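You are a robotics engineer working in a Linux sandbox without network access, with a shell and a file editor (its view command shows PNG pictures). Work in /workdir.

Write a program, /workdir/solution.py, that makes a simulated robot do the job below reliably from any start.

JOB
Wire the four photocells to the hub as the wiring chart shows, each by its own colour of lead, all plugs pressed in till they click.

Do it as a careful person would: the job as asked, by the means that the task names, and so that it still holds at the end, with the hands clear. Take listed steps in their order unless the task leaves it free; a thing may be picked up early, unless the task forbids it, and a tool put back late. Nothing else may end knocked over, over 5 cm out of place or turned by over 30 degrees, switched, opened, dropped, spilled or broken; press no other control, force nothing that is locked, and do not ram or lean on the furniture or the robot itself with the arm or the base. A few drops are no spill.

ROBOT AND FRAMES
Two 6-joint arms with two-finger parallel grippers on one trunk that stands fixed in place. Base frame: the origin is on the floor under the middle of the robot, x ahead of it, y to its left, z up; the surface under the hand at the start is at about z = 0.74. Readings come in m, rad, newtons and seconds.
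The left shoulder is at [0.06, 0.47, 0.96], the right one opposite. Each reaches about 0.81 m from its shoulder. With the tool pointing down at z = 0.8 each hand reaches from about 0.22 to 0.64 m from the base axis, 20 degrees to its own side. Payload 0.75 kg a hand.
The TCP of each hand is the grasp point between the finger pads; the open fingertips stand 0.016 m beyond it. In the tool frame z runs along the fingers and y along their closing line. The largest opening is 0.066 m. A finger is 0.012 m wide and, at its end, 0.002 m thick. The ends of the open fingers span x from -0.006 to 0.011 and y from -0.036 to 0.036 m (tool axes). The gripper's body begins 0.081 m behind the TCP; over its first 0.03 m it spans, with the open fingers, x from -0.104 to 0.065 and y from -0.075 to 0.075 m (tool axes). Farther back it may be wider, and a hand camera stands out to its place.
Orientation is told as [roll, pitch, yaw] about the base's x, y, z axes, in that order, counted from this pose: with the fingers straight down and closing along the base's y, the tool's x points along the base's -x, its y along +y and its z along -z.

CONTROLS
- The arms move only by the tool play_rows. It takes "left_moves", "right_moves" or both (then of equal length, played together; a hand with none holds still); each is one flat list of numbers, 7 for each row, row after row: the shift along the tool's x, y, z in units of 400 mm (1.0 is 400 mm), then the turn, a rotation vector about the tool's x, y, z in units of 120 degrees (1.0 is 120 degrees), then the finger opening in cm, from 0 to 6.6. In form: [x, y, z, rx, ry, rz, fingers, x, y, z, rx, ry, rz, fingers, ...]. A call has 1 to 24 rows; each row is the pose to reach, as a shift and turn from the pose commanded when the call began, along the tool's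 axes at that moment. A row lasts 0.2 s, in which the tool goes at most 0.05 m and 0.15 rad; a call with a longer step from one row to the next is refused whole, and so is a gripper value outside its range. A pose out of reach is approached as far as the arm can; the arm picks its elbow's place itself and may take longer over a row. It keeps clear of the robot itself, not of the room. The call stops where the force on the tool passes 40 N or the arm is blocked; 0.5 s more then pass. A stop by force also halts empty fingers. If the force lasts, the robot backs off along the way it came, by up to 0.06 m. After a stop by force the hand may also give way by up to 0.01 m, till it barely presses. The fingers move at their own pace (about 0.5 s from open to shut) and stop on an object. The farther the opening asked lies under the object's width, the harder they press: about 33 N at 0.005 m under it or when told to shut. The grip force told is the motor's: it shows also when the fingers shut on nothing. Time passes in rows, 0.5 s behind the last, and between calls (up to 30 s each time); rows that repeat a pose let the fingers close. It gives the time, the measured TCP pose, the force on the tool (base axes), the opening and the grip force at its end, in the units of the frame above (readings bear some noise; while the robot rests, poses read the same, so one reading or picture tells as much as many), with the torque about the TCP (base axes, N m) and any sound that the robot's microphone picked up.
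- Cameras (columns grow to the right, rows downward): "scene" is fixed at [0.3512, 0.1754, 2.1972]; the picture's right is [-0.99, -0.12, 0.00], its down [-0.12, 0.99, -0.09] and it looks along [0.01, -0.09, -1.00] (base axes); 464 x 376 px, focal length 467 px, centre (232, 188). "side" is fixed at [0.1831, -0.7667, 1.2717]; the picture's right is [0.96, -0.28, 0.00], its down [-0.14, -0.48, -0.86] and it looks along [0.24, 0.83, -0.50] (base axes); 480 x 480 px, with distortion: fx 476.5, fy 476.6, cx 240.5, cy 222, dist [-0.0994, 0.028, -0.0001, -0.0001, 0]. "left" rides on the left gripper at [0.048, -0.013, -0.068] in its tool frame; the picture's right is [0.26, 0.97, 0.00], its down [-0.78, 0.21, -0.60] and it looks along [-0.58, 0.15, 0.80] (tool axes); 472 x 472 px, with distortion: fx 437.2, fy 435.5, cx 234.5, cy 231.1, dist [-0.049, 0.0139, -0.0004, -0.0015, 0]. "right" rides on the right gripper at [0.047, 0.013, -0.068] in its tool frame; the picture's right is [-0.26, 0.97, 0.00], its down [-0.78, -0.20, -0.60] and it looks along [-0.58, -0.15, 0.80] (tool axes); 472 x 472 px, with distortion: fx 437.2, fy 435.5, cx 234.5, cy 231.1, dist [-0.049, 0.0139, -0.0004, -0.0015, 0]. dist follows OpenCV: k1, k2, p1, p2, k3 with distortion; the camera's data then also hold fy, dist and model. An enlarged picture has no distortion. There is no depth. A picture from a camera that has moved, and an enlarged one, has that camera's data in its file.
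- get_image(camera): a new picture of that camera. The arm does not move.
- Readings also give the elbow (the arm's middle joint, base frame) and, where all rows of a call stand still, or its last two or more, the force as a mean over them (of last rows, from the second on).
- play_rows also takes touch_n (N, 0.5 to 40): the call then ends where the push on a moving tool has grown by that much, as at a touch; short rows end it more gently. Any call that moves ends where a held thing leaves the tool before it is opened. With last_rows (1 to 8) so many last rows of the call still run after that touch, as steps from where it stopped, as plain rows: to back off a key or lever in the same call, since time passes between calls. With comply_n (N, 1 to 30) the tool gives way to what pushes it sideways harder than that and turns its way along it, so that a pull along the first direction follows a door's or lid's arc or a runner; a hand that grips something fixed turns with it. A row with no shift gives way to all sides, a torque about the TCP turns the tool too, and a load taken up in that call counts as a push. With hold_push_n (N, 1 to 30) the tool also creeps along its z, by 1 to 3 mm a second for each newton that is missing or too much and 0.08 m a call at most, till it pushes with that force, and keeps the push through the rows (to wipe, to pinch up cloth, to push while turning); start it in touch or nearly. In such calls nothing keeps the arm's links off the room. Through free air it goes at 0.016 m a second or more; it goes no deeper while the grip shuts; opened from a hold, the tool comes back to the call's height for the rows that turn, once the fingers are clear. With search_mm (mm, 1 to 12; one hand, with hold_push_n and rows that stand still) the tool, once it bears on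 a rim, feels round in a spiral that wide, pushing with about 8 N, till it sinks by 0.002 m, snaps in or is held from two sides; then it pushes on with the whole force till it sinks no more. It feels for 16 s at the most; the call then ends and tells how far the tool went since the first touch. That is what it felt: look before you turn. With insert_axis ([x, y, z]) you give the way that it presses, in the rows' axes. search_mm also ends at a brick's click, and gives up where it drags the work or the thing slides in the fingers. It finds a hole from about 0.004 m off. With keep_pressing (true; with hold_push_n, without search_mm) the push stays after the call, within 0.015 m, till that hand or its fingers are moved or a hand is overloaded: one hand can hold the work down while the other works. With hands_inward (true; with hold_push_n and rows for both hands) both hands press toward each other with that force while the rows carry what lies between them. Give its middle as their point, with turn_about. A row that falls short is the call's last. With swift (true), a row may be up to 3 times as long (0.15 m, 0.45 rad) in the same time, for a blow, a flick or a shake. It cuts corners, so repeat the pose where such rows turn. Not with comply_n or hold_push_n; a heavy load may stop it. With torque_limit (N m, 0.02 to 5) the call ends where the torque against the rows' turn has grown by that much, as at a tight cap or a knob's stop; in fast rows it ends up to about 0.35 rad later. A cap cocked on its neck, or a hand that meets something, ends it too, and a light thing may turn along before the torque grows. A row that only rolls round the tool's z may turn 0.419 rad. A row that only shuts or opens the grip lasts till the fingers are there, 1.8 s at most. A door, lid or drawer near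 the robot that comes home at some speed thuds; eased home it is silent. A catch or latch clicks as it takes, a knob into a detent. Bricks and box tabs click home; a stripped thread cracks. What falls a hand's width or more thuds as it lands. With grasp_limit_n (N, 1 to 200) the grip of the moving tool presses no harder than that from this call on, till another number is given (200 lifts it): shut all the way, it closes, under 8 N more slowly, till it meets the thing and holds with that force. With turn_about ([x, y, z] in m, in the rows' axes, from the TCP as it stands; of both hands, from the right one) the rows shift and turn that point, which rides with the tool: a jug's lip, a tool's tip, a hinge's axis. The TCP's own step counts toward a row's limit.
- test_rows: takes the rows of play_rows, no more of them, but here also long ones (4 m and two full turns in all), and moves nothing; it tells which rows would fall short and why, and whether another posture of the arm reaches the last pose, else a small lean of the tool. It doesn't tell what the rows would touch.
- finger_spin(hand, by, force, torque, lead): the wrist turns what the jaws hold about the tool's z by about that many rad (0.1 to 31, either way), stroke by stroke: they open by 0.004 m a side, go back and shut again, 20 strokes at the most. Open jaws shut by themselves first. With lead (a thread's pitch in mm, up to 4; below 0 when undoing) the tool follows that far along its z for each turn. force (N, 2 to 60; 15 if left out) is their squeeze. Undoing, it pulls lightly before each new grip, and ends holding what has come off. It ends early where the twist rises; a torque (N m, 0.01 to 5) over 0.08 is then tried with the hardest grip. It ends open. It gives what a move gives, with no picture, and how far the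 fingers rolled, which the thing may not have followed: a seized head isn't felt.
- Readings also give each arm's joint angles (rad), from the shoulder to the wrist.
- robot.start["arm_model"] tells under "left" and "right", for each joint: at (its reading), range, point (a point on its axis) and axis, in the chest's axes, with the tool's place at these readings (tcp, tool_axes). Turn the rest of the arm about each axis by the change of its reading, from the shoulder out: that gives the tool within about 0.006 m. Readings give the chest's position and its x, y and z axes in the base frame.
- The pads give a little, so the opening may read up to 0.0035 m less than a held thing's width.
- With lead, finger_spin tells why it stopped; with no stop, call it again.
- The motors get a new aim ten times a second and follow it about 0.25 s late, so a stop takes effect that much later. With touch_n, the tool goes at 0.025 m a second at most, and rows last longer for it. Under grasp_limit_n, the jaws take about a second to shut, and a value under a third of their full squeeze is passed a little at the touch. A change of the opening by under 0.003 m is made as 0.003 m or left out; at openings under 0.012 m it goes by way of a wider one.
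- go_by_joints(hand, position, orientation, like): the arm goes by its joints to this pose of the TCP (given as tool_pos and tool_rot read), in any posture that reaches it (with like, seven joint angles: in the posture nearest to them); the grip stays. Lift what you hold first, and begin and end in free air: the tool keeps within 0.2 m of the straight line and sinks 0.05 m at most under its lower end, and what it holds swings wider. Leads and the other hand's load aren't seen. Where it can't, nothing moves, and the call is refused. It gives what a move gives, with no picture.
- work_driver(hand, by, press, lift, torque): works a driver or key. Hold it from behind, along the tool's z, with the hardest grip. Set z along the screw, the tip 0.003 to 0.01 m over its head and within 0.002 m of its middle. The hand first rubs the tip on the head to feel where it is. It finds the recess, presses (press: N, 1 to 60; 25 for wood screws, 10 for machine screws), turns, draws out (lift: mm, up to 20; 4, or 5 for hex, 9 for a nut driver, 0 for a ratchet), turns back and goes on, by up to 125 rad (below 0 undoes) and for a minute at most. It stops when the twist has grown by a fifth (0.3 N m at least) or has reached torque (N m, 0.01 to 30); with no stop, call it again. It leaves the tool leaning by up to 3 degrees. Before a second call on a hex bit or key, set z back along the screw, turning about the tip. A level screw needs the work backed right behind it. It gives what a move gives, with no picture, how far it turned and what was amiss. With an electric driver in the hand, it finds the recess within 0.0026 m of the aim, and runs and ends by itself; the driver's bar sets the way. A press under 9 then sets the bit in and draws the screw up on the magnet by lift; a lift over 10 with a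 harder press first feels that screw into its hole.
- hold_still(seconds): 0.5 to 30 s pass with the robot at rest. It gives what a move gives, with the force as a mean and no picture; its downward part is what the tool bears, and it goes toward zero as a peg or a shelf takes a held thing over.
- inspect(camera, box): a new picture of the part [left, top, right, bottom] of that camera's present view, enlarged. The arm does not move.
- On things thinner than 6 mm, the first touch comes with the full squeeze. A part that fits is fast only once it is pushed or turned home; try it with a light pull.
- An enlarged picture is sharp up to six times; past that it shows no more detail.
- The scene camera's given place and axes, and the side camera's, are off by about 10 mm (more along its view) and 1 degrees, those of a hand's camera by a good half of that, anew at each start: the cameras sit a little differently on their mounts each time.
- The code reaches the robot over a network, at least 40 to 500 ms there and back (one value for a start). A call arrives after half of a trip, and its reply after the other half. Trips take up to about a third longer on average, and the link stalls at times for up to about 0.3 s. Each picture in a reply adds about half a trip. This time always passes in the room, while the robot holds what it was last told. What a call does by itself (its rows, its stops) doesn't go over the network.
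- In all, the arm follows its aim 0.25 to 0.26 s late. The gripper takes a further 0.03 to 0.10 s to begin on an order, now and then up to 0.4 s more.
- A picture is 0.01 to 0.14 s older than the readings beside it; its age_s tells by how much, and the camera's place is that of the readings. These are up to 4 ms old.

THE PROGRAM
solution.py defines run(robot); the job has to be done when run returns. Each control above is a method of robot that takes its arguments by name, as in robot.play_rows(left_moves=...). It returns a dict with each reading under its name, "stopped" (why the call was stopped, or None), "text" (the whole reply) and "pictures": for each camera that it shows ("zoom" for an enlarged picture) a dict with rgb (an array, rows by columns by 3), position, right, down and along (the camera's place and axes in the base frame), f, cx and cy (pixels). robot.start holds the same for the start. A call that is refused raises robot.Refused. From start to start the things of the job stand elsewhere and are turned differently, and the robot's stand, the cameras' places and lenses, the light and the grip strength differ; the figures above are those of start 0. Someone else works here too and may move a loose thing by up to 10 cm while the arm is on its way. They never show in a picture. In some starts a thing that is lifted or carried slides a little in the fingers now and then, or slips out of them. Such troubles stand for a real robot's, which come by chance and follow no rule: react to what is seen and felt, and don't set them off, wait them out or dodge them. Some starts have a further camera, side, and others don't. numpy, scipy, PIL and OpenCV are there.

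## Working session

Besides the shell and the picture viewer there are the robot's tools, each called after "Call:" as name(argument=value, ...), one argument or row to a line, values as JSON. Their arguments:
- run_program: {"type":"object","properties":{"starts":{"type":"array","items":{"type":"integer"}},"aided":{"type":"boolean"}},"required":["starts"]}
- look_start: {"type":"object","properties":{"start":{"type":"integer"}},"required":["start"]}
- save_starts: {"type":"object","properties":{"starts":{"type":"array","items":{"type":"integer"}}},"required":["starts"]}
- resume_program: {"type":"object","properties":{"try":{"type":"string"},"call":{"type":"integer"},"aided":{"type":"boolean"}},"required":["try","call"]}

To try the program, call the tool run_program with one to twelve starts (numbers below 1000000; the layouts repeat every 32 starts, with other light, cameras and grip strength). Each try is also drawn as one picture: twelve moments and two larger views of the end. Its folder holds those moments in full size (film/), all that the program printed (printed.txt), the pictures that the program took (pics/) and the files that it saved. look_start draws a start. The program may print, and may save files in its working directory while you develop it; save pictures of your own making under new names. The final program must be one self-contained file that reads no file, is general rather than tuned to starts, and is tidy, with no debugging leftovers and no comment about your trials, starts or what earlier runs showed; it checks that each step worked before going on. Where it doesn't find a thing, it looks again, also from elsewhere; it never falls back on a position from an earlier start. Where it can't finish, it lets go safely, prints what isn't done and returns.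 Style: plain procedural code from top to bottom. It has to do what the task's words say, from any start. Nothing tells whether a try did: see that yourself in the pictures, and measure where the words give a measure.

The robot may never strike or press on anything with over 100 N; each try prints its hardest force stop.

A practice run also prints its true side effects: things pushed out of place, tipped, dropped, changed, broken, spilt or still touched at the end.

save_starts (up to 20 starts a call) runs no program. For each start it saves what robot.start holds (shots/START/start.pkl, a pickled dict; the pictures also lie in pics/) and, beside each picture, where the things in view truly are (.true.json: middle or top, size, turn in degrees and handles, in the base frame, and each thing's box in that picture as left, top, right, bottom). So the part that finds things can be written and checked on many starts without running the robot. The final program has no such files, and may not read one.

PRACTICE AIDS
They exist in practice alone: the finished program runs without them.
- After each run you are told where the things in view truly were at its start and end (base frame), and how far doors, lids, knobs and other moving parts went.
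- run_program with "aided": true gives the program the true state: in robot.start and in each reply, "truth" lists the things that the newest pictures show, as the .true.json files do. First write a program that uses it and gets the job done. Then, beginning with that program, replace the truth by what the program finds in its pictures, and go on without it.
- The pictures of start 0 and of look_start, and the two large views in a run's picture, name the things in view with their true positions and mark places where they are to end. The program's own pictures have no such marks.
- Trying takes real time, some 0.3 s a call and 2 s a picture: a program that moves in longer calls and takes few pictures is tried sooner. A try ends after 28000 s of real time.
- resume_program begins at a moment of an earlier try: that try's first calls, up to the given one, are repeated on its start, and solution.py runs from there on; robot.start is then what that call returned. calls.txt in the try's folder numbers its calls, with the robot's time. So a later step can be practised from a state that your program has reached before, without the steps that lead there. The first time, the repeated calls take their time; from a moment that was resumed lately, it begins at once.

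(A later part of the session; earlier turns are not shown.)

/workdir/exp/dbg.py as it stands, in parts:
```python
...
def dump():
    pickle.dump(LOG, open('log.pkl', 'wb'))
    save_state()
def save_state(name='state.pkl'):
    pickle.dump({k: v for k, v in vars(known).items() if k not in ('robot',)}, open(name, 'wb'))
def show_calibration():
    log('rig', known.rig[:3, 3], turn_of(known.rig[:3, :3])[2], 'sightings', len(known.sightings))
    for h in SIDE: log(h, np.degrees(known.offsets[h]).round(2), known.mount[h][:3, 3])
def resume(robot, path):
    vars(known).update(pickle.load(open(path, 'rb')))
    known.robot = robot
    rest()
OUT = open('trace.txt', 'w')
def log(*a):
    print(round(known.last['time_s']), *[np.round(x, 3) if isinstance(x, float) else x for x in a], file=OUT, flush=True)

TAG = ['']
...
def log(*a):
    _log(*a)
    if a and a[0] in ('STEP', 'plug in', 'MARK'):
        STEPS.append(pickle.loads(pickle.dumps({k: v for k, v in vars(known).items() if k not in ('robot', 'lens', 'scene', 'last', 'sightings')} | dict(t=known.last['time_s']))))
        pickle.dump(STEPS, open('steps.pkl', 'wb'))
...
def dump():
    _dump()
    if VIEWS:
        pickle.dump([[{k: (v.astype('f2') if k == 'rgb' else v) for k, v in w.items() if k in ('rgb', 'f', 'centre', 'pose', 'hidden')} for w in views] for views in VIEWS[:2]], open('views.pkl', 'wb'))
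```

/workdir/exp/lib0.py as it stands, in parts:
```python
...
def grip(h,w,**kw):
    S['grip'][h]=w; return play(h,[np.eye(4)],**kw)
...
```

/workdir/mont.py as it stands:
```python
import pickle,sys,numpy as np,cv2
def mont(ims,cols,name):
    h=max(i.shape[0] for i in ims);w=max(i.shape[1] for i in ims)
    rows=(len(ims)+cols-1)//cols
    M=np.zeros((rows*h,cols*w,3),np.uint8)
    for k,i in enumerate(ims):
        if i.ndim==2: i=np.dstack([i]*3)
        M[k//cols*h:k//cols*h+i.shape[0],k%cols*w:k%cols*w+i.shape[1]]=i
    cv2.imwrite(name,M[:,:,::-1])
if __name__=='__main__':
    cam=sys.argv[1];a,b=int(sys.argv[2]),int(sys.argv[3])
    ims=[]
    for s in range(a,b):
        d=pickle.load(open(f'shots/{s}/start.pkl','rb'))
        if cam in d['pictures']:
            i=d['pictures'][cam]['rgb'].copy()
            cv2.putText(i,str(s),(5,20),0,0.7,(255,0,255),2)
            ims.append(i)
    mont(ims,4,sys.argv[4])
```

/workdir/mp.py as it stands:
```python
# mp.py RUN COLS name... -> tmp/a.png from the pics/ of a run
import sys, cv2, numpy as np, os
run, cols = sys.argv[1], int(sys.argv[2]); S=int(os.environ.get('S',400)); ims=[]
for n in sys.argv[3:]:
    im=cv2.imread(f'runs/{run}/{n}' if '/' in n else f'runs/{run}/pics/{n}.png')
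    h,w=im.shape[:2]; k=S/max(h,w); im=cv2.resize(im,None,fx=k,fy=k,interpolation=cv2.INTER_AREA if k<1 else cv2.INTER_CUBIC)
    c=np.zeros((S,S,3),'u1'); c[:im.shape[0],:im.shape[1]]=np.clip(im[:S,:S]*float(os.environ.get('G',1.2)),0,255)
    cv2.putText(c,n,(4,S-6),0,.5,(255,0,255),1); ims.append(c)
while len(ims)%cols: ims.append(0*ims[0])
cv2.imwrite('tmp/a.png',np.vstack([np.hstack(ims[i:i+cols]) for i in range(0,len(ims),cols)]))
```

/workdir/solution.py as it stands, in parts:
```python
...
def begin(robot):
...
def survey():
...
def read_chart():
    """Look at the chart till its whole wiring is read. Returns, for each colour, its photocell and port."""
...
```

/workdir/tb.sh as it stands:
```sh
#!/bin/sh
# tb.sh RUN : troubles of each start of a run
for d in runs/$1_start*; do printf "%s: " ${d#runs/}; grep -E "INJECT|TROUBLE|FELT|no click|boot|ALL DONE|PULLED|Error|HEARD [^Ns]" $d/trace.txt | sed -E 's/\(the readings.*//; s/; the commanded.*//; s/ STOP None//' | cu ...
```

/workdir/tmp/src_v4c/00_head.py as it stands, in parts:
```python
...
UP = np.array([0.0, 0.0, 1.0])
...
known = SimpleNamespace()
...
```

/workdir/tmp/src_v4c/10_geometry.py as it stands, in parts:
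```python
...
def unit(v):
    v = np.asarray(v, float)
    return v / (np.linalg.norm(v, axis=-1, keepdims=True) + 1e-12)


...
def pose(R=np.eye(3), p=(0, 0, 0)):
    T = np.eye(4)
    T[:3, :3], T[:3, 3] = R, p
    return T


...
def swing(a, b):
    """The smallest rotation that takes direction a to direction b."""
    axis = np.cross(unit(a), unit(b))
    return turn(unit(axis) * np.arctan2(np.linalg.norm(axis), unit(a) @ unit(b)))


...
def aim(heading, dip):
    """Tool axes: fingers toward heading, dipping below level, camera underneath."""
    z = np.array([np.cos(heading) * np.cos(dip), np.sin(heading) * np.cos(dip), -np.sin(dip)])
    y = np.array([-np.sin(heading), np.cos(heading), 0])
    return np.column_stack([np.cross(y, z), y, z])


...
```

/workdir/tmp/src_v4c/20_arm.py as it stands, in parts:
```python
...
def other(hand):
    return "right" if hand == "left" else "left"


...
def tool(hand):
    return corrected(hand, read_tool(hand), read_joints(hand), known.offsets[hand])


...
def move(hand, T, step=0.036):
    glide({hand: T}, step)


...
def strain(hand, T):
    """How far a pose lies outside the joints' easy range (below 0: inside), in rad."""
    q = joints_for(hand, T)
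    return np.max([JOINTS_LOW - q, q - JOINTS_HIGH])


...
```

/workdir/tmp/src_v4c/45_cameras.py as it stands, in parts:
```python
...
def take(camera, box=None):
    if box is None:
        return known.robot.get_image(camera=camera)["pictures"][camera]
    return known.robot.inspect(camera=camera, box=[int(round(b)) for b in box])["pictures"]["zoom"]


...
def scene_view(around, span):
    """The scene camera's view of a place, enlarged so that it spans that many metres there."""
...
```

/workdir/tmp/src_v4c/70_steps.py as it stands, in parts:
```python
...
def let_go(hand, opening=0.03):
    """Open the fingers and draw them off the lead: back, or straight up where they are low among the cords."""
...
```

View /workdir/tmp/a.png

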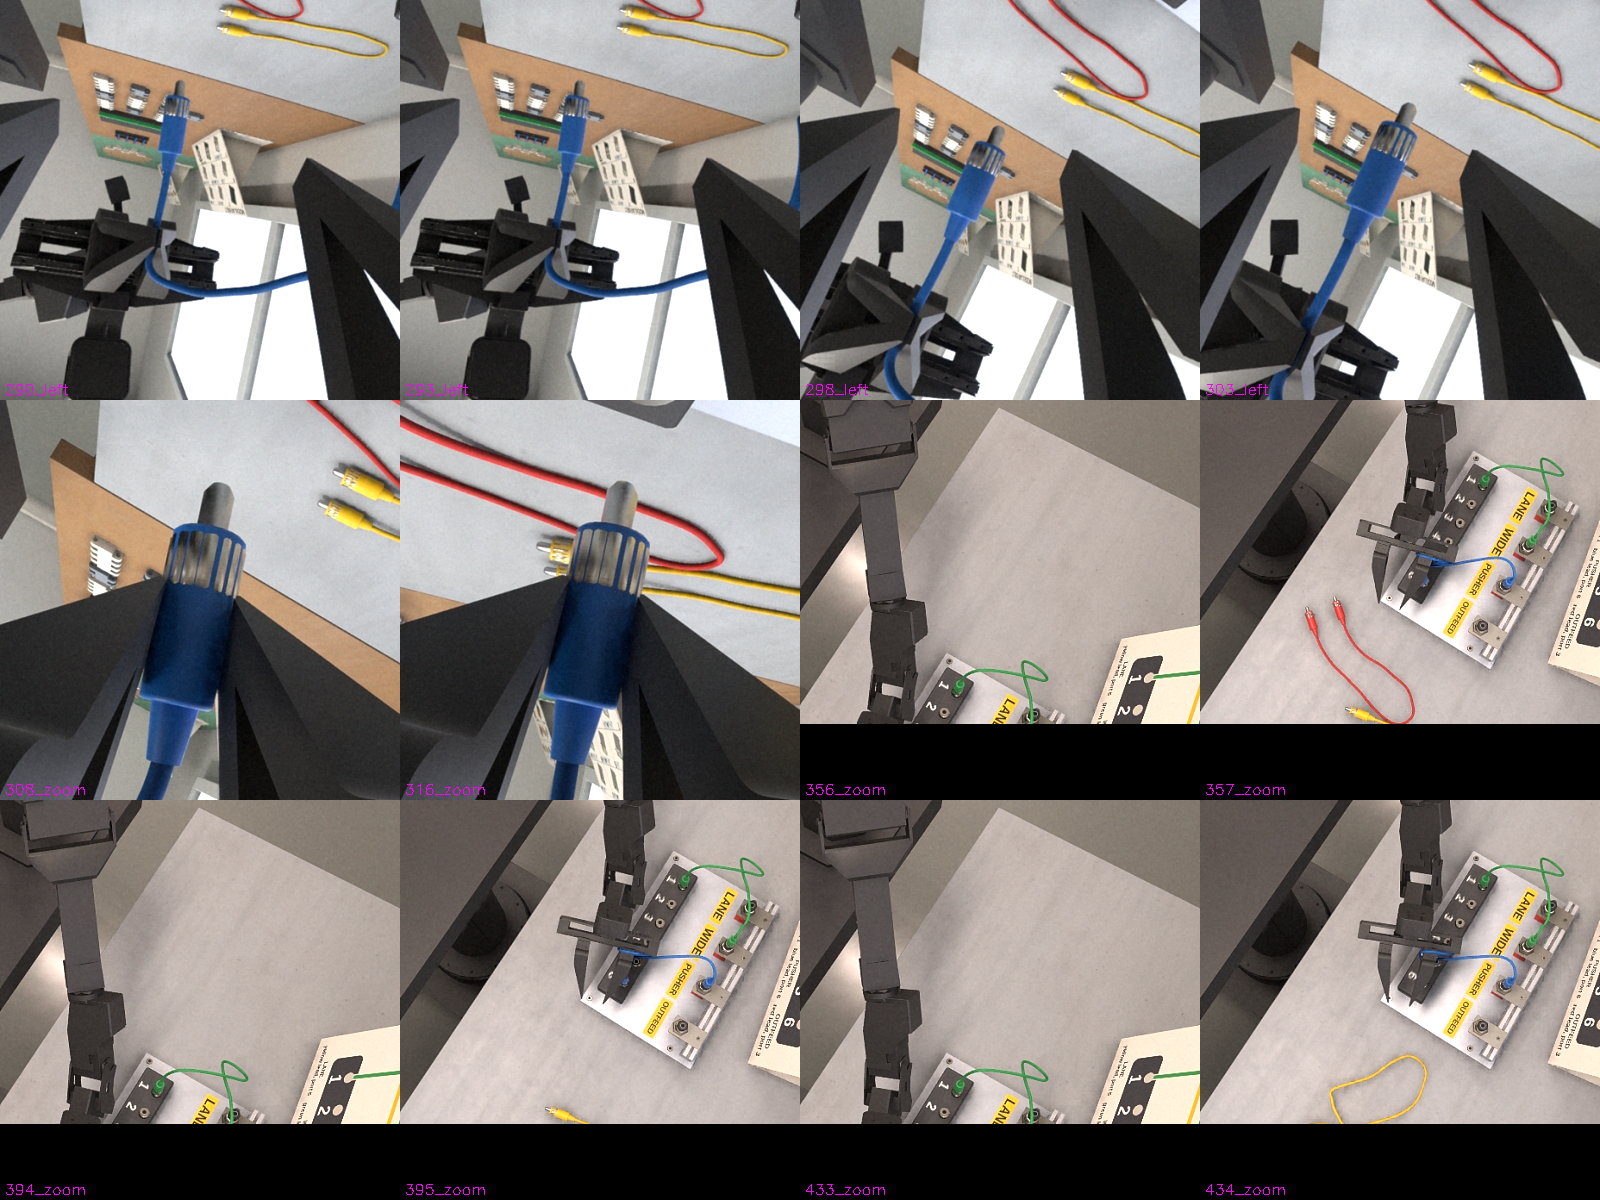

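```bash
cd /workdir && python - <<'E'
import cv2, numpy as np
def crop(p,box,k):
    im=cv2.imread(p); x0,y0,x1,y1=box; im=im[y0:y1,x0:x1]; im=(255*(im/255.)**0.6).astype('u1')
    return cv2.resize(im,(640,640),interpolation=cv2.INTER_CUBIC)
r='runs/061_start1048/'
print(cv2.imread(r+'pics/357_zoom.png').shape)
h,w=cv2.imread(r+'pics/357_zoom.png').shape[:2]; k=w/400
b=[int(v*k) for v in (140,70,340,270)]
ims=[crop(r+'pics/357_zoom.png',b,1),crop(r+'pics/434_zoom.png',b,1),crop(r+'film/05_504s.png',(300,140,440,280),1),crop(r+'film/06_783s.png',(280,150,440,310),1)]
cv2.imwrite('tmp/a.png',np.vstack([np.hstack(ims[:2]),np.hstack(ims[2:])]))
E
cat src/00_head.py; cat build.sh; ls exp | tr '\n' ' '; cat exp/e26.py; grep -n "def look\|def snap\|def shot\|def log\|def save_state\|def load_state\|def dump" -A12 exp/_*.py dbg* 2>/dev/null | head -120
```

```text
(376, 464, 3)
"""Wire the four photocells to the hub as the wiring chart shows."""

from collections import Counter
from contextlib import suppress
from types import SimpleNamespace

import cv2
import numpy as np
from scipy import ndimage
from scipy.optimize import least_squares
from scipy.spatial import KDTree
from scipy.spatial.transform import Rotation

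UP = np.array([0.0, 0.0, 1.0])
FINGERS_DOWN = np.diag([-1.0, 1.0, -1.0])
TABLE_Z = 0.74
SIDE = {"left": 1, "right": -1}
COLOURS = ("red", "green", "blue", "yellow")

# What is known of the robot and the bench; filled in as the job goes on.
known = SimpleNamespace()


class Trouble(Exception):
    """A step did not work."""
#!/bin/sh
# ./build.sh            -> final solution.py from src/ (lines ending in #D are dropped)
# ./build.sh exp/x.py   -> src/ + debugging helpers + experiment
cd /workdir
if [ $# -eq 0 ]; then cat src/*.py | grep -v '#D$' > solution.py; else cat src/*.py exp/dbg.py "$@" > solution.py; fi
python -c "import ast;ast.parse(open('solution.py').read())"; wc -l solution.py
dbg.py e1.py e10.py e11.py e12.py e13.py e14.py e15.py e16.py e17.py e18.py e19.py e2.py e20.py e21.py e22.py e23.py e24.py e25.py e26.py e27.py e3.py e4.py e5.py e6.py e7.py e8.py e9.py job.py lib0.py slip.py slipjob.py def run(robot):
    resume(robot, '/workdir/runs/054_start12/state0.pkl'); known.troubles = 0
    known.grip['left'] = 'cord'; known.opening['left'] = 0
    known.held['left'] = frame_along([1, 0, 0])
    try:
        for k in range(5):
            try:
                if k == 0: hanger_on('left', 'yellow')
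                else: first_end_step('yellow', 'LANE', list(SIDE))
                log("GOT", known.grip, k); break
            except Trouble as t:
                log("TROUBLE", t); shot("trouble", 0.6); known.troubles += 1
                recover()
    except Exception as e:
        import traceback; traceback.print_exc(file=OUT); print('CRASH', repr(e))
    shot("end", 0.8)
    dump()
```

View /workdir/tmp/a.png

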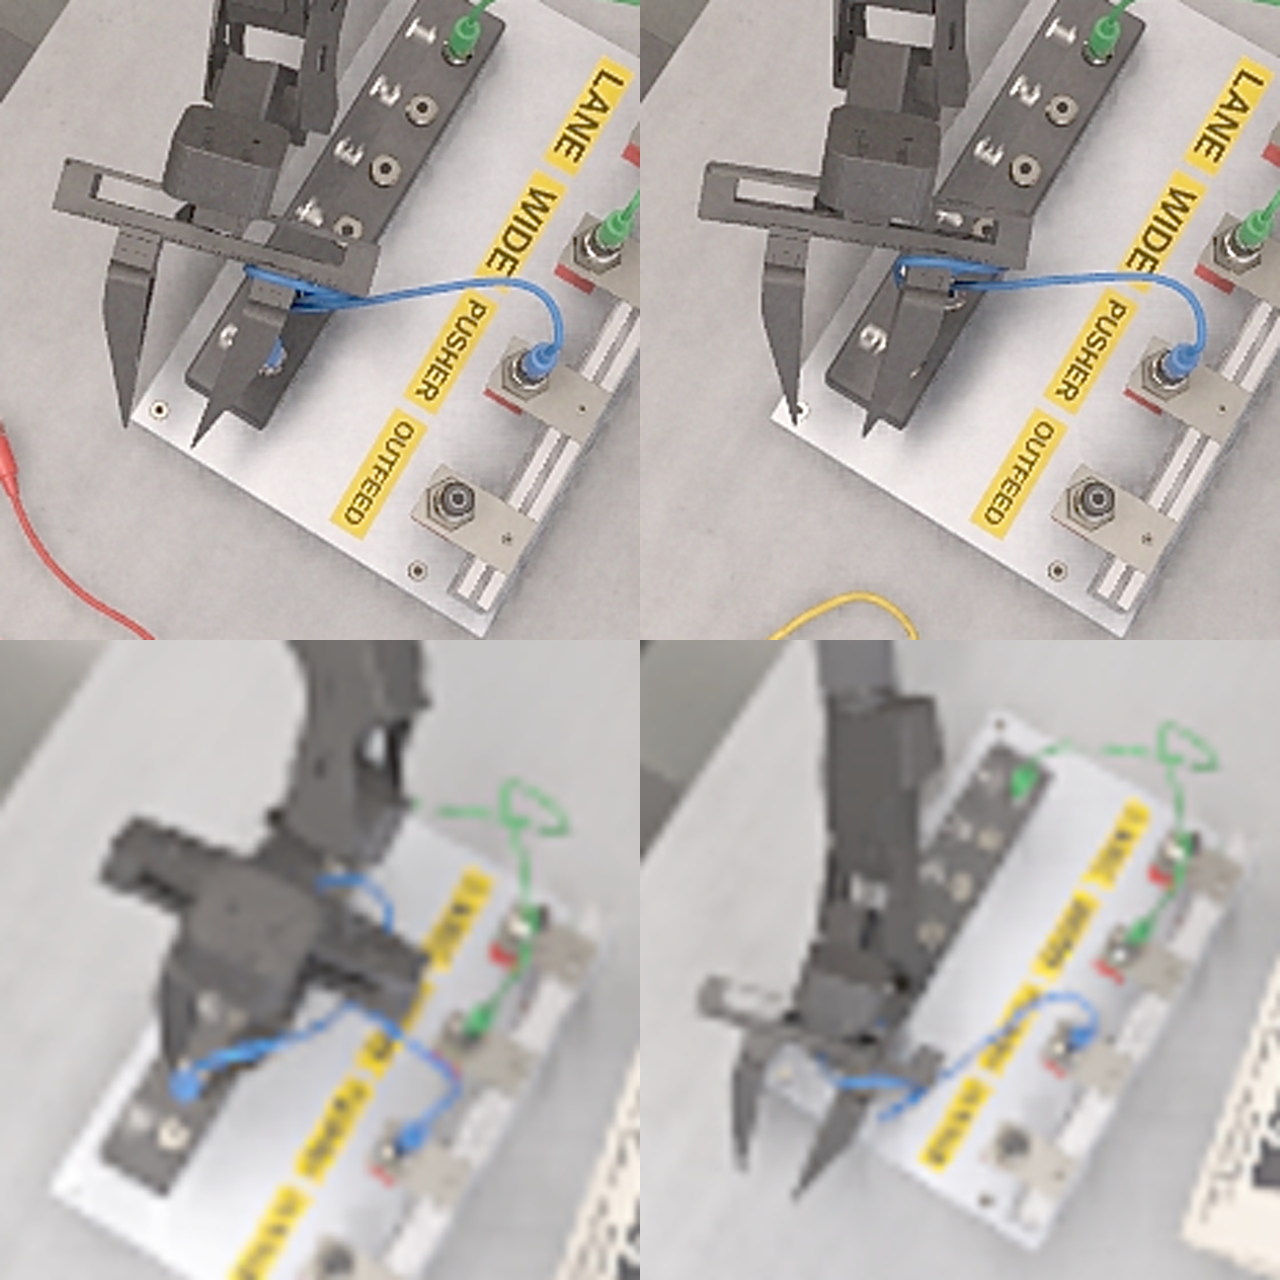

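```bash
cd /workdir && cat exp/dbg.py; cat dev.py; for r in 057 058 059; do ./tb.sh $r; done | cut -c1-420
```

```text
# ======== development helpers (not part of the final program)
import pickle, time, os
np.set_printoptions(precision=4, suppress=True, linewidth=200)
LOG = []
def truth(name, r=None):
    return [t for t in (r or known.last).get('truth', []) if t['name'] == name]
def true_plugs(c, r=None):
    out = []
    for t in truth(c + ' plug', r):
        yaw, tilt = np.radians([t.get('yaw', 0), t.get('tilt', 0)])
        out.append((np.array(t['centre']), t.get('yaw'), t.get('tilt')))
    return out
def say(h, tag=''):
    r = known.last; T = tool(h)
    print(tag, r['time_s'], T[:3, 3], 'z', T[:3, 2].round(3), 'F', r[h + '_ft_force'], 'w', r[h + '_width'], r[h + '_grip_force'], r['stopped'] or '')
def extra(r=None):
    r = r or known.last
    log('   ', {k: v for k, v in r.items() if k not in ('text', 'truth', 'pictures', 'time_s', 'stopped') and not k.startswith(('left_', 'right_', 'chest')) and 'joints allow' not in k})
def snap(cam, box=None, tag=''):
    r = known.robot.inspect(camera=cam, box=[int(b) for b in box]) if box is not None else known.robot.get_image(camera=cam)
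    p = r['pictures']['zoom' if box is not None else cam]
    LOG.append(dict(cam=cam, tag=tag, pic=p, truth=r.get('truth'), tool={h: tool(h) for h in SIDE}, width={h: width(h) for h in SIDE}))
    return r
def around(cam, X, size, tag=''):
    c = known.cams[cam]; d = np.array(X) - c['position']; z = d @ c['along']
    u = c['cx'] + c['f'] * (d @ c['right']) / z; v = c['cy'] + c['f'] * (d @ c['down']) / z
    H, W = c['rgb'].shape[:2]
    u = np.clip(u, size / 2, W - size / 2); v = np.clip(v, size / 2, H - size / 2)
    return snap(cam, [u - size / 2, v - size / 2, u + size / 2, v + size / 2], tag)
def dump():
    pickle.dump(LOG, open('log.pkl', 'wb'))
    save_state()
def save_state(name='state.pkl'):
    pickle.dump({k: v for k, v in vars(known).items() if k not in ('robot',)}, open(name, 'wb'))
def show_calibration():
    log('rig', known.rig[:3, 3], turn_of(known.rig[:3, :3])[2], 'sightings', len(known.sightings))
    for h in SIDE: log(h, np.degrees(known.offsets[h]).round(2), known.mount[h][:3, 3])
def resume(robot, path):
    vars(known).update(pickle.load(open(path, 'rb')))
    known.robot = robot
    rest()
OUT = open('trace.txt', 'w')
def log(*a):
    print(round(known.last['time_s']), *[np.round(x, 3) if isinstance(x, float) else x for x in a], file=OUT, flush=True)

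TAG = ['']
_take = take
def take(camera, box=None):
    p = _take(camera, box)
    LOG.append(dict(cam=camera, tag=TAG[0], pic=dict(p, rgb=cv2.imencode('.jpg', p['rgb'], [cv2.IMWRITE_JPEG_QUALITY, 90, cv2.IMWRITE_JPEG_SAMPLING_FACTOR, cv2.IMWRITE_JPEG_SAMPLING_FACTOR_444])[1]), t=known.last['time_s'], tool={h: tool(h) for h in SIDE},
                    width={h: width(h) for h in SIDE}, held=dict(getattr(known, 'held', {})), seated=dict(known.seated)))
    return p
def snap(cam, tag=''):
    TAG[0]=tag; take(cam); TAG[0]=''
def look(h,place,tag):
    u=np.clip(project(dict(known.lens[h],pose=tool(h)@known.mount[h]),place+0.006*UP),80,390)
    TAG[0]='look '+tag; take(h,[*(u-80),*(u+80)]); TAG[0]=''
def shot(tag,span=0.45):
    TAG[0]='shot '+tag; scene_view(apply(known.rig,[0.05,0,0]),span); TAG[0]=''

STEPS = []
_log = log
def log(*a):
    _log(*a)
    if a and a[0] in ('STEP', 'plug in', 'MARK'):
        STEPS.append(pickle.loads(pickle.dumps({k: v for k, v in vars(known).items() if k not in ('robot', 'lens', 'scene', 'last', 'sightings')} | dict(t=known.last['time_s']))))
        pickle.dump(STEPS, open('steps.pkl', 'wb'))
def resume_step(robot, run):
    """state0.pkl plus the last step's state before the moment resumed"""
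    vars(known).update(pickle.load(open(f'/workdir/runs/{run}/state0.pkl', 'rb')))
    known.robot = robot; r = robot.hold_still(seconds=0.5)
    vars(known).update([s for s in pickle.load(open(f'/workdir/runs/{run}/steps.pkl', 'rb')) if s['t'] <= r['time_s']][-1])
    keep(r); save_state('state0.pkl')

VIEWS = []
_dump = dump
def dump():
    _dump()
    if VIEWS:
        pickle.dump([[{k: (v.astype('f2') if k == 'rgb' else v) for k, v in w.items() if k in ('rgb', 'f', 'centre', 'pose', 'hidden')} for w in views] for views in VIEWS[:2]], open('views.pkl', 'wb'))
import glob,pickle,json,time
for f in sorted(glob.glob('/workdir/src/*.py')): exec(compile(open(f).read(),f,'exec'))
from mont import mont
np.set_printoptions(precision=4,suppress=True,linewidth=220)
def rtool(h,r): return pose(Rotation.from_euler('xyz',r[h+'_tool_rot']).as_matrix()@FINGERS_DOWN,r[h+'_tool_pos'])
def draw(view,T,outline,im=None,k=1,col=(255,0,255)):
    if im is None: im=cv2.resize(np.clip(view['rgb'],0,255).astype('u1'),None,fx=k,fy=k,interpolation=cv2.INTER_CUBIC)
    px,n=edge_pixels(view,T,outline[0],outline[1])
    for p,d in zip((px+.5)*k-.5,n):
        if np.abs(p).max()<5000:
            cv2.line(im,tuple(np.round(p*16).astype(int)),tuple(np.round((p+3*d)*16).astype(int)),(0,255,255),1,cv2.LINE_AA,4)
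            cv2.circle(im,tuple(np.round(p*16).astype(int)),14,col,-1,cv2.LINE_AA,4)
    return im
def logs(run):
    L=pickle.load(open(f'/workdir/runs/{run}/log.pkl','rb'))
    for e in L:
        if e['pic']['rgb'].ndim<3: e['pic']['rgb']=cv2.imdecode(e['pic']['rgb'],1)
    return L
def state(run): vars(known).update(pickle.load(open(f'/workdir/runs/{run}/state.pkl','rb')))
def log(*a): print(*a)
TAG=['']
import os
if os.path.exists('/workdir/tmp/a.png'): os.remove('/workdir/tmp/a.png')
057_start164: 900 ALL DONE|
057_start166: 492 no click [ 1.9822 -4.0219 -0.982 ]|527 no click [-0.2617  1.1241 -7.2865]|603 no click [ 1.8435 -2.5222 -1.2457]|618 no click [ 2.2301 -4.4893 -1.3105]|1073 ALL DONE|
057_start170: 322 TROUBLE the green plug does not show between the fingers|438 TROUBLE stopped in row 5 (right hand): the arm was blocked|504 HEARD pop|831 FELT [('right', array([0.4466, 0.0151, 0.941 ]), array([0.453 , 0.0215, 1.06  ]), [0.8, 0.7, -1.1])]|1583 ALL DONE|
057_start171: 915 ALL DONE|
057_start176: 1130 ALL DONE|
057_start179: 1092 ALL DONE|
057_start184: 1018 no click [ 1.5844 -3.4291 -1.0271]|1062 ALL DONE|
057_start187: 1109 ALL DONE|
057_start190: 980 ALL DONE|
057_start191: 878 ALL DONE|
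058_start160: 1168 ALL DONE|
058_start161: 999 ALL DONE|
058_start162: 961 ALL DONE|
058_start163: 1095 ALL DONE|
058_start165: 1097 ALL DONE|
058_start167: 996 ALL DONE|
058_start168: 1062 ALL DONE|
058_start169: 847 TROUBLE the hanging yellow plug is out of sight|952 ALL DONE|
058_start172: 909 ALL DONE|
058_start173: 899 ALL DONE|
058_start174: 936 ALL DONE|
059_start175: 949 TROUBLE the left hand holds the cord instead of the plug|971 TROUBLE no yellow plug hangs in view|1086 HEARD pop|1427 ALL DONE|
059_start177: 984 ALL DONE|
059_start178: 682 no click [ 0.7423  5.0373 -0.8589]|907 no click [ 0.2299  0.4883 -8.524 ]|1016 ALL DONE|
059_start180: 923 ALL DONE|
059_start181: 533 no click [ 0.7023 -2.8291 -8.0721]|1076 no click [ -4.9773   5.5698 -19.1841]|1127 ALL DONE|
059_start182: 1122 ALL DONE|
059_start183: 963 ALL DONE|
059_start185: 250 TROUBLE no blue plug hangs in view|313 TROUBLE the blue lead is no longer where it was|405 HEARD pop|1114 no click [ 0.8662  0.8148 -6.7419]|1522 ALL DONE|
059_start186: 408 no click [ 1.5868  4.2125 -0.7446]|424 no click [ 0.7689  1.7464 -1.3558]|441 no click [ 3.449   3.7808 -1.1621]|457 no click [-2.2625 -0.7588 -0.869 ]|474 no click [ 0.1138  3.7105 -0.4558]|1031 ALL DONE|
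059_start188: 946 ALL DONE|
059_start189: 608 no click [ 1.9849  2.4487 -0.3347]|947 ALL DONE|
```

```bash
cd /workdir && sed -n '/^def park_pose/,/^def find_rig/p' solution.py; sed -n '/^# -* taking pictures/,/^def rig_outline(/p' solution.py; cat runs/061_start1039/printed.txt runs/061_start1040/printed.txt | cut -c1-150; python - <<'E'
import json
print(json.load(open('runs/061_start1048/pics/316_zoom.json')))
E
```

```text
def park_pose(hand):
    return pose(aim(0, np.pi / 2), [0.27, 0.57 * SIDE[hand], 1.0])


def begin(robot):
    known.robot, known.last = robot, robot.start
    known.opening = {hand: OPEN for hand in SIDE}
    known.offsets = {hand: np.zeros(6) for hand in SIDE}
    known.wound = {hand: np.zeros(6) for hand in SIDE}
    known.balance = {name: grey_balance(picture["rgb"]) for name, picture in robot.start["pictures"].items()}
    known.finger_mount, known.sightings, known.calibration = {}, [], np.zeros(28)
    known.lens = {name: as_view(picture) for name, picture in robot.start["pictures"].items()}
    known.scene_error, known.rig, known.chart = pose(), None, None
    known.grip, known.held, known.deeper = dict.fromkeys(SIDE), {}, dict.fromkeys(SIDE, 0)
    known.seated, known.sounds = {}, Counter()
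    known.tried, known.failures, known.troubles = {colour: [] for colour in COLOURS}, Counter(), 0


def find_mounts():
    """Park the hands, and find each hand's camera from how it sees the open fingers on the way."""
    views = {hand: [as_view(known.robot.start["pictures"][hand])] for hand in SIDE}
    nominal = {hand: inverse(read_tool(hand)) @ views[hand][0]["pose"] for hand in SIDE}
    for shift in ([0.1, 0, 0], [0.05, 0, -0.08], [0, 0, 0]):
        glide({hand: shifted(park_pose(hand), shift) for hand in SIDE})
        for hand in SIDE:
            views[hand].append(as_view(take(hand)))
    for hand in SIDE:
        known.finger_mount[hand], share = fit_mount(views[hand], nominal[hand], width(hand))
        if share < 0.5:
            raise Trouble(f"the {hand} camera does not show its fingers")
    known.mount = dict(known.finger_mount)


def find_rig():
# ---------------------------------------------------------------- taking pictures

def take(camera, box=None):
    if box is None:
        return known.robot.get_image(camera=camera)["pictures"][camera]
    return known.robot.inspect(camera=camera, box=[int(round(b)) for b in box])["pictures"]["zoom"]


def hand_view(hand):
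    view = as_view(take(hand), known.balance[hand])
    view["pose"] = tool(hand) @ known.mount[hand]
    hide_fingers(view, tool(hand), width(hand))
    return view


def scene_view(around, span):
    """The scene camera's view of a place, enlarged so that it spans that many metres there."""
    whole, size = known.scene, np.array(known.scene["rgb"].shape[1::-1])
    half = min(0.5 * span * whole["f"] / np.linalg.norm(around - whole["pose"][:3, 3]), size.min() / 2)
    middle = np.clip(project(whole, around), half, size - half)
    view = as_view(take("scene", [*(middle - half), *(middle + half)]), known.balance["scene"])
    view["pose"] = known.scene_error @ view["pose"]
    return view


# ---------------------------------------------------------------- the rig

# The rig's frame: on its plate under the middle of the row of ports, x toward the photocells.
PLATE_Z = TABLE_Z + 0.008
PORTS = np.array([[0, (2.5 - k) * 0.038, 0.038] for k in range(6)])
CELLS = np.array([[0.112, (1.5 - k) * 0.074, 0.074] for k in range(4)])
CELL_NAMES = ("LANE", "WIDE", "PUSHER", "OUTFEED")
PORT_NAMES = tuple(f"port {k + 1}" for k in range(6))
SOCKETS = dict(zip(CELL_NAMES + PORT_NAMES, (*CELLS, *PORTS)))
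HOLE_RADIUS = 0.00316


def socket_place(name):
    return apply(known.rig, SOCKETS[name])


def rig_outline(eye, with_holes):
Trying again with the yellow lead: a cord holds the left hand back.
All four photocells are wired; each plug clicked home.
Trying again with the red lead: the right hand holds the cord instead of the plug.
Trying again with the red lead: stopped in row 3 (right hand): the arm was blocked; the commanded pose is now the measured one.
Trying again with the red lead: stopped in row 3 (right hand): the arm was blocked; the commanded pose is now the measured one.
The red lead is put down again: stopped in row 3 (right hand): the arm was blocked; the commanded pose is now the measured one.
All four photocells are wired; each plug clicked home.
{'position': [0.4275, 0.0735, 0.8483], 'right': [0.9392, 0.2723, -0.2094], 'down': [0.231, -0.0499, 0.9717], 'along': [0.2542, -0.9609, -0.1098], 'f': 653.5, 'cx': 257.5, 'cy': 335.8, 'age_s': 0.031}
```

```bash
cd /workdir && cat exp/e27.py; cp solution.py tmp/plain_v4c.py
cat > exp/e28.py <<'E'
def run(robot):
    begin(robot); survey(); log(read_chart()); show_calibration(); save_state('state0.pkl'); dump()
E
./build.sh exp/e28.py
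```

```text
def run(robot):
    begin(robot); survey(); show_calibration(); save_state('state0.pkl')
2191 solution.py
```

Call:
run_program(
  starts=[1048,1039,1040],
  aided=true,
)

```text
start 1048: the program ran to its end; ended at 87 s after 56 calls; force stops 0; side effects: none; picture: runs/062_start1048/film.png
truly, at the start (base frame, m): yellow lead middle [0.598, -0.238, 0.743]; yellow plug middle [0.47, -0.241, 0.746], turned -78.0 degrees; yellow plug middle [0.48, -0.288, 0.746], turned -78.0 degrees; green lead middle [0.51, 0.34, 0.743]; green plug middle [0.383, 0.327, 0.746], turned -74.0 degrees; green plug middle [0.396, 0.281, 0.746], turned -74.0 degrees; blue lead middle [0.546, 0.514, 0.743]; blue plug middle [0.428, 0.464, 0.746], turned -56.0 degrees; blue plug middle [0.455, 0.424, 0.746], turned -56.0 degrees; red lead middle [0.453, -0.188, 0.743]; red plug middle [0.354, -0.123, 0.746], turned -127.0 degrees; red plug middle [0.324, -0.161, 0.746], turned -127.0 degrees
truly, at the end (base frame, m): yellow lead middle [0.598, -0.238, 0.743]; yellow plug middle [0.47, -0.241, 0.746], turned -78.0 degrees; yellow plug middle [0.48, -0.288, 0.746], turned -78.0 degrees; green lead middle [0.51, 0.34, 0.743]; green plug middle [0.383, 0.327, 0.746], turned -74.0 degrees; green plug middle [0.396, 0.281, 0.746], turned -74.0 degrees; blue lead middle [0.546, 0.514, 0.743]; blue plug middle [0.428, 0.464, 0.746], turned -56.0 degrees; blue plug middle [0.455, 0.424, 0.746], turned -56.0 degrees; red lead middle [0.453, -0.188, 0.743]; red plug middle [0.354, -0.123, 0.746], turned -127.0 degrees; red plug middle [0.324, -0.161, 0.746], turned -127.0 degrees; long belt module middle [0.285, -0.735, 0.747], turned -88.0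 degrees; short belt module middle [0.375, -0.72, 0.747], turned -91.0 degrees; long belt module middle [0.465, -0.735, 0.747], turned -91.0 degrees; long belt module middle [0.375, -0.835, 0.747], turned -93.0 degrees

start 1039: the program ran to its end; ended at 95 s after 57 calls; force stops 0; side effects: none; picture: runs/062_start1039/film.png
truly, at the start (base frame, m): yellow lead middle [0.441, -0.35, 0.743]; yellow plug middle [0.352, -0.258, 0.746], turned -125.0 degrees; yellow plug middle [0.325, -0.297, 0.746], turned -125.0 degrees; green lead middle [0.369, 0.368, 0.743]; green plug middle [0.241, 0.37, 0.746], turned -80.0 degrees; green plug middle [0.249, 0.323, 0.746], turned -80.0 degrees; blue lead middle [0.471, 0.435, 0.743]; blue plug middle [0.347, 0.469, 0.746], turned -94.0 degrees; blue plug middle [0.343, 0.421, 0.746], turned -94.0 degrees; red lead middle [0.429, -0.059, 0.743]; red plug middle [0.299, -0.07, 0.746], turned -64.0 degrees; red plug middle [0.32, -0.113, 0.746], turned -64.0 degrees; wiring chart middle [0.641, 0.047, 0.873], turned -90.0 degrees
truly, at the end (base frame, m): yellow lead middle [0.441, -0.35, 0.743]; yellow plug middle [0.352, -0.258, 0.746], turned -125.0 degrees; yellow plug middle [0.325, -0.297, 0.746], turned -125.0 degrees; green lead middle [0.369, 0.368, 0.743]; green plug middle [0.241, 0.37, 0.746], turned -80.0 degrees; green plug middle [0.249, 0.323, 0.746], turned -80.0 degrees; blue lead middle [0.471, 0.435, 0.743]; blue plug middle [0.347, 0.469, 0.746], turned -94.0 degrees; blue plug middle [0.343, 0.421, 0.746], turned -94.0 degrees; red lead middle [0.429, -0.059, 0.743]; red plug middle [0.299, -0.07, 0.746], turned -64.0 degrees; red plug middle [0.32, -0.113, 0.746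], turned -64.0 degrees; short belt module middle [0.275, -0.67, 0.747], turned -91.0 degrees; long belt module middle [0.185, -0.685, 0.747], turned -88.0 degrees; long belt module middle [0.365, -0.685, 0.747], turned -91.0 degrees; long belt module middle [0.275, -0.785, 0.747], turned -93.0 degrees

start 1040: the program ran to its end; ended at 88 s after 56 calls; force stops 0; side effects: none; picture: runs/062_start1040/film.png
truly, at the start (base frame, m): yellow lead middle [0.424, -0.258, 0.743]; yellow plug middle [0.296, -0.244, 0.746], turned -82.0 degrees; yellow plug middle [0.303, -0.291, 0.746], turned -82.0 degrees; green lead middle [0.59, 0.295, 0.743]; green plug middle [0.473, 0.346, 0.746], turned -103.0 degrees; green plug middle [0.462, 0.3, 0.746], turned -103.0 degrees; blue lead middle [0.591, 0.432, 0.743]; blue plug middle [0.47, 0.474, 0.746], turned -98.0 degrees; blue plug middle [0.463, 0.427, 0.746], turned -98.0 degrees; red lead middle [0.585, -0.179, 0.743]; red plug middle [0.465, -0.167, 0.746], turned -94.0 degrees; red plug middle [0.461, -0.215, 0.746], turned -94.0 degrees
truly, at the end (base frame, m): yellow lead middle [0.424, -0.258, 0.743]; yellow plug middle [0.296, -0.244, 0.746], turned -82.0 degrees; yellow plug middle [0.303, -0.291, 0.746], turned -82.0 degrees; green lead middle [0.59, 0.295, 0.743]; green plug middle [0.473, 0.346, 0.746], turned -103.0 degrees; green plug middle [0.462, 0.3, 0.746], turned -103.0 degrees; blue lead middle [0.591, 0.432, 0.743]; blue plug middle [0.47, 0.474, 0.746], turned -98.0 degrees; blue plug middle [0.463, 0.427, 0.746], turned -98.0 degrees; red lead middle [0.585, -0.179, 0.743]; red plug middle [0.465, -0.167, 0.746], turned -94.0 degrees; red plug middle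 [0.461, -0.215, 0.746], turned -94.0 degrees; long belt module middle [0.285, -0.735, 0.747], turned -88.0 degrees; short belt module middle [0.375, -0.72, 0.747], turned -91.0 degrees; long belt module middle [0.465, -0.735, 0.747], turned -91.0 degrees
```

```bash
cd /workdir && cat runs/062_start*/trace.txt; python - <<'E'
for s in (1039,1040):
    L=[l.split() for l in open(f'runs/061_start{s}/calls.txt')]
    t=0;out=[]
    for l in L:
        d=float(l[1])-t;t=float(l[1])
        out.append((f"[{l[0]}@{t:.0f}]" if int(l[0])%20==0 else '')+({'play_rows':f'{d:.1f}','hold_still':'H','get_image':'i','inspect':'z'}[l[3]]))
    print(s,' '.join(out[400:]))
E
```

```text
8 rig scene [0.3619 0.1373 0.7495] 0.74
74 scene [0.0091 0.0097 0.0089] 0.794
95 {'red': ('OUTFEED', 'port 3'), 'green': ('WIDE', 'port 1'), 'blue': ('PUSHER', 'port 6'), 'yellow': ('LANE', 'port 5')}
95 rig [0.3536 0.1271 0.7485] -0.004 sightings 12
95 left [ 0.83  0.63 -0.7  -1.24 -1.06 -0.57] [ 0.0466 -0.011  -0.0671]
95 right [ 1.28  0.35 -0.23 -4.34 -0.47  4.62] [ 0.0542  0.0132 -0.0735]
7 rig scene [0.4532 0.0977 0.7496] 0.712
68 scene [0.0046 0.013  0.0076] 0.781
88 {'red': ('OUTFEED', 'port 3'), 'green': ('WIDE', 'port 1'), 'blue': ('PUSHER', 'port 6'), 'yellow': ('LANE', 'port 5')}
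88 rig [0.4493 0.083  0.7482] 0.007 sightings 12
88 left [-0.25 -0.24  0.7  -0.47 -0.01  1.32] [ 0.0408 -0.0077 -0.0554]
88 right [ 0.55  0.06 -0.16 -0.1  -1.18  0.48] [ 0.0412  0.0143 -0.0666]
7 rig scene [0.4655 0.0866 0.7515] 0.8
68 scene [0.0141 0.0014 0.018 ] 0.862
87 {'red': ('OUTFEED', 'port 3'), 'green': ('WIDE', 'port 1'), 'blue': ('PUSHER', 'port 6'), 'yellow': ('LANE', 'port 5')}
87 rig [0.4512 0.0817 0.7482] 0.004 sightings 12
87 left [-0.36 -0.03 -0.1   0.57  0.34 -1.64] [ 0.0504 -0.0083 -0.0711]
87 right [ 0.17 -0.15 -0.1   0.55 -0.95  3.54] [ 0.0555  0.0176 -0.0704]
1039 z 1.1 1.0 0.9 0.9 0.9 1.2 1.3 2.9 2.9 2.9 3.1 3.0 1.7 1.1 9.5 2.8 2.0 3.0 [420@828]H i H i 3.7 H i H i 3.7 H i H i 2.1 1.0 H i H i [440@854]1.7 H i H i 1.7 0.9 1.1 z 1.4 1.5 5.2 2.2 1.7 0.9 z 1.2 0.9 0.9 1.2 [460@880]1.3 3.2 2.9 2.9 2.9 1.7 2.0 10.5 H 1.1 1.6 3.5 1.0 0.9 z z z z z z [480@926]z 5.7 1.3 i 1.7 1.3 1.5 1.1 1.8 1.7 6.3 1.3 4.8 3.4 H i H i H i [500@965]H i 2.2 1.0 H i H i 1.6 H i H i 1.7 1.0 1.2 1.6 z 4.7 1.3 [520@990]0.9 z 1.1 0.9 1.4 1.3 2.9 2.9 2.9 2.9 1.8 1.5 9.3 2.1 1.5 3.0 H i H i [540@1034]3.7 H i H i 3.6 H i H i 2.3 H i H i 2.2 H i H i [560@1060]1.6 0.9 0.9 1.1 z 1.2 1.5 1.5 1.6 2.9 H i H i 4.8 H i H i 4.6 [580@1094]H i H i 5.1 1.4 H i H i H i H i 4.5 0.9 H i H i [600@1123]2.6 0.9 H i H i 1.9 0.9 0.9 1.6 z 1.5 1.6 5.6 1.5 5.9 3.1 1.8 0.9 z [620@1157]1.2 0.9 0.9 1.1 1.5 2.9 3.0 3.0 2.9 2.9 3.0 2.9 2.9 1.7 1.1 8.1 1.3 6.0 3.9 1.3 [640@1217]8.9 4.4 2.1 7.6 3.0 1.3 8.5 3.0 H 1.1 1.6 2.4 1.4 5.5 5.2 2.1 8.9 9.6 3.5 H [660@1292]1.0 1.0 z z z z z z z 3.5 i 1.7 i 2.3 i 1.8 i 2.6 i 4.0 [680@1318]3.7 1.7 i 1.6 i 2.3 i 1.8 i 2.5 i 4.2 3.7 5.5 1.5 1.5 1.0 0.9 1.0 0.9 [700@1350]1.1 2.9 2.9 3.0 2.9 2.9 2.9 1.7 1.5 2.7 3.2 13.2 3.0 4.7 2.9 H i H i H [720@1407]i 2.0 0.9 H i H i 1.5 H i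 H i 2.2 1.1 1.5 6.7 1.3 4.6 4.7 2.8 [740@1444]z 4.9 1.4 1.0 z 1.2 0.9 0.9 0.9 1.0 1.1 2.1 2.9 3.0 2.9 3.0 3.1 3.0 2.9 3.1 [760@1485]1.8 1.2 9.6 2.8 2.2 2.9 H i H i 4.1 H i H i 4.1 H i H i [780@1527]2.9 H i H i 1.5 H i H i 1.5 1.1 z 1.4 1.5 5.2 2.5 1.7 0.9 z [800@1553]1.2 0.9 1.3 1.5 3.0 2.9 2.9 2.9 1.7 1.4 11.2 1.6 6.0 3.9 H 0.9 1.6 5.6 2.0 1.1 [820@1607]0.9 z
1040 H i H i 3.0 0.9 1.6 H 2.0 1.6 3.3 2.0 2.9 H i H i H i [420@759]H i 2.9 H i H i 1.5 H i H i 2.8 0.9 H i H i 1.5 0.9 [440@782]1.6 z 4.9 1.5 1.5 H z 4.5 1.6 1.5 1.6 H z 4.3 1.5 1.8 1.5 H 2.0 8.3 [460@829]5.4 3.6 5.7 3.4 1.5 2.0 1.8 1.9 0.9 0.8 z z z z z z z 6.6 1.3 i [480@868]2.1 1.3 0.9 1.4 0.9 1.5 1.7 1.8 5.6 2.1 2.9 5.5 1.7 0.9 i 3.0 i 3.5 3.2 3.5 [500@911]H i H i H i 5.1 H i H i 1.5 H i H i 1.3 0.9 0.8 1.3 [520@945]7.6 1.2 5.2 5.5 3.2 1.1 1.5 3.2 4.2 3.0 H i H i H i 5.2 3.7 3.6 5.5 [540@999]2.4 4.3 3.9 5.5 1.7 2.3 1.3 3.0 1.7 1.3 1.3 1.2 1.3 1.3 1.4 1.3 1.2 1.3 1.3 1.2 [560@1038]1.3 1.3 1.2 1.3 1.3 1.3 1.5 1.3 1.5 5.6 2.4 5.8 2.9 H i H i H i 2.9 [580@1075]0.9 H i H i 1.6 H i H i 1.9 1.1 0.8 1.3 8.4 1.0 4.8 4.9 2.8 z [600@1115]3.8 1.3 0.9 z 1.1 0.9 0.9 1.2 1.3 2.8 3.1 2.9 2.9 2.8 1.7 1.9 9.3 2.3 1.8 2.9 [620@1158]H i H i 5.9 H i H i 5.3 H i H i 2.8 H i H i 1.4 [640@1191]H i H i 1.3 0.9 0.9 1.1 z 1.5 1.5 2.2 5.6 1.2 4.2 1.7 0.9 z 1.1 0.9 [660@1220]0.8 1.0 0.8 1.1 1.9 2.9 2.9 2.9 2.8 2.9 2.9 2.9 2.9 2.8 1.9 z 3.0 2.9 2.9 2.8 [680@1267]3.0 1.6 1.9 z 1.3 0.8 0.9 0.9 1.2 1.1 1.1 1.3 0.9 1.0 1.0 0.9 1.2 1.1 1.1 1.3 [700@1288]0.9 0.9 0.8 1.0 1.3 1.0 1.3 1.4 1.0 0.9 0.9 0.9 1.3 0.8 1.1 1.3 0.9 1.0 0.9 0.9 [720@1309]1.2 0.9 1.1 1.3 0.9 0.8 0.9 0.9 1.3 1.1 0.9 1.3 0.8 z 1.4 1.0 0.9 0.8 1.0 0.8 [740@1329]1.3 2.9 2.9 2.8 2.9 3.0 1.6 1.9 9.8 1.3 3.9 3.9 H 0.9 1.4 4.8 1.0 0.9 z z [760@1377]z z z z z 4.7 1.3 i 1.6 1.3 0.9 1.5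 1.0 1.0 1.5 1.7 5.6 4.7 3.3 H [780@1411]i H i H i H i 2.0 H i H i 1.5 H i H i 1.5 0.9 0.8 [800@1432]1.2 z 4.6 1.3 0.8 z 1.1 0.9 1.1 1.3 2.9 2.9 2.8 2.9 1.7 1.3 9.5 2.0 1.8 2.9 [820@1476]H i H i 3.6 H i H i 3.6 H i H i 2.1 H i H i 1.4 [840@1500]H i H i 1.5 0.9 1.5 z 1.4 1.6 5.5 1.3 5.1 1.8 0.9 z 1.2 0.8 1.1 1.0 [860@1532]2.9 2.9 2.8 2.9 2.9 1.7 1.5 10.8 H 1.0 1.5 4.0 1.0 0.9 z
```

```bash
cd /workdir && cat > exp/watch.py <<'E'

WATCH = SimpleNamespace(on=False, hand='left', eye=False)
def views(tag):
    h = WATCH.hand
    TAG[0] = 'w ' + tag
    scene_view(tool(h)[:3, 3] - 0.04 * tool(h)[:3, 2] - 0.03 * UP, 0.36)
    if WATCH.eye: take(other(h))
    TAG[0] = ''
_glide = glide
def glide(goals, *a, **k):
    try: _glide(goals, *a, **k)
    except Trouble as t:
        log('STOP', str(t)[:90]); raise
    finally:
        if WATCH.on and WATCH.hand in goals:
            h = WATCH.hand; T = tool(h)
            log('at', T[:3, 3], 'head/dip', np.degrees([np.arctan2(T[1, 2], T[0, 2]), -np.arcsin(T[2, 2])]).round(), 'F', known.last[h + '_ft_force'], known.last.get('heard'))
            views('')
def watch_from(place, at):
    e = other(WATCH.hand); d = unit(np.array(at) - place)
    R = aim(np.arctan2(d[1], d[0]), -np.arcsin(d[2])) ; R = swing(R @ known.mount[e][:3, 2], d) @ R
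    T = pose(R, place - R @ known.mount[e][:3, 3]); log('eye strain', strain(e, T)); move(e, T); WATCH.eye = True
E
cat > exp/e29.py <<'E'
def run(robot):
    resume(robot, '/workdir/runs/062_start1048/state0.pkl')
    known.seated = {'WIDE': 'green', 'port 1': 'green', 'PUSHER': 'blue', 'port 6': 'blue'}
    known.opening['left'] = 0; known.grip['left'] = 'plug'
    try:
        watch_from(np.array([0.30, -0.27, 0.98]), [0.46, 0.03, 0.9])
        WATCH.on = True; views('start')
        let_go('left', 0.024)
    except Exception as e:
        import traceback; traceback.print_exc(file=OUT); print('CRASH', repr(e))
    dump()
E
./build.sh exp/watch.py exp/e29.py; ls runs/061_start1039/film; S=640 G=1.3 python mp.py 061_start1039 2 film/08_*.png film/09_*.png 2>&1 | tail -1; ls runs/061_start1039/pics | grep png | sort -n | tr '\n' ' ' | grep -o "7[0-9][0-9]_.*" | cut -c1-900
```

```text
2222 solution.py
00_0s.png
01_32s.png
02_87s.png
03_157s.png
04_259s.png
05_362s.png
06_567s.png
07_782s.png
08_965s.png
09_1130s.png
10_1398s.png
11_1608s.png
AttributeError: 'NoneType' object has no attribute 'shape'
718_zoom.png 719_zoom.png 720_zoom.png 721_zoom.png 722_zoom.png 723_zoom.png 724_zoom.png 726_left.png 728_left.png 730_left.png 732_left.png 734_left.png 738_right.png 740_right.png 742_right.png 745_right.png 747_right.png 774_left.png 776_left.png 778_left.png 782_left.png 784_left.png 787_left.png 789_left.png 798_zoom.png 802_zoom.png 826_right.png 828_right.png 831_right.png 833_right.png 836_right.png 838_right.png 841_right.png 843_right.png 846_right.png 848_right.png 851_zoom.png 858_zoom.png 881_zoom.png 
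```

Call:
resume_program(
  try="061_start1048",
  call=289,
  aided=true,
)

```text
start 1048: the program ran to its end; ended at 558 s after 30 calls; force stops 0; side effects: blue cell lead is still touched; picture: runs/063_start1048/film.png
truly, at the start (base frame, m): yellow lead middle [0.598, -0.238, 0.743]; yellow plug middle [0.47, -0.241, 0.746], turned -78.0 degrees; yellow plug middle [0.48, -0.288, 0.746], turned -78.0 degrees; green lead middle [0.51, 0.34, 0.743]; green plug middle [0.383, 0.327, 0.746], turned -74.0 degrees; green plug middle [0.396, 0.281, 0.746], turned -74.0 degrees; blue lead middle [0.546, 0.514, 0.743]; blue plug middle [0.428, 0.464, 0.746], turned -56.0 degrees; blue plug middle [0.455, 0.424, 0.746], turned -56.0 degrees; red lead middle [0.453, -0.188, 0.743]; red plug middle [0.354, -0.123, 0.746], turned -127.0 degrees; red plug middle [0.324, -0.161, 0.746], turned -127.0 degrees
truly, at the end (base frame, m): yellow lead middle [0.598, -0.238, 0.743]; yellow plug middle [0.47, -0.241, 0.746], turned -78.0 degrees; yellow plug middle [0.48, -0.288, 0.746], turned -78.0 degrees; green lead middle [0.52, 0.2, 0.854]; green plug middle [0.45, 0.176, 0.802], turned 93.0 degrees; green plug middle [0.562, 0.117, 0.837], turned -100.0 degrees; blue lead middle [0.478, 0.018, 0.852]; blue plug middle [0.448, -0.014, 0.802], turned 60.0 degrees; blue plug middle [0.562, 0.043, 0.838], turned -96.0 degrees; red lead middle [0.453, -0.188, 0.743]; red plug middle [0.354, -0.123, 0.746], turned -127.0 degrees; red plug middle [0.324, -0.161, 0.746], turned -127.0 degrees; wiring chart middle [0.75, 0.204, 0.873], turned -82.0 degrees
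CRASH Trouble('a cord holds the left hand back')
```

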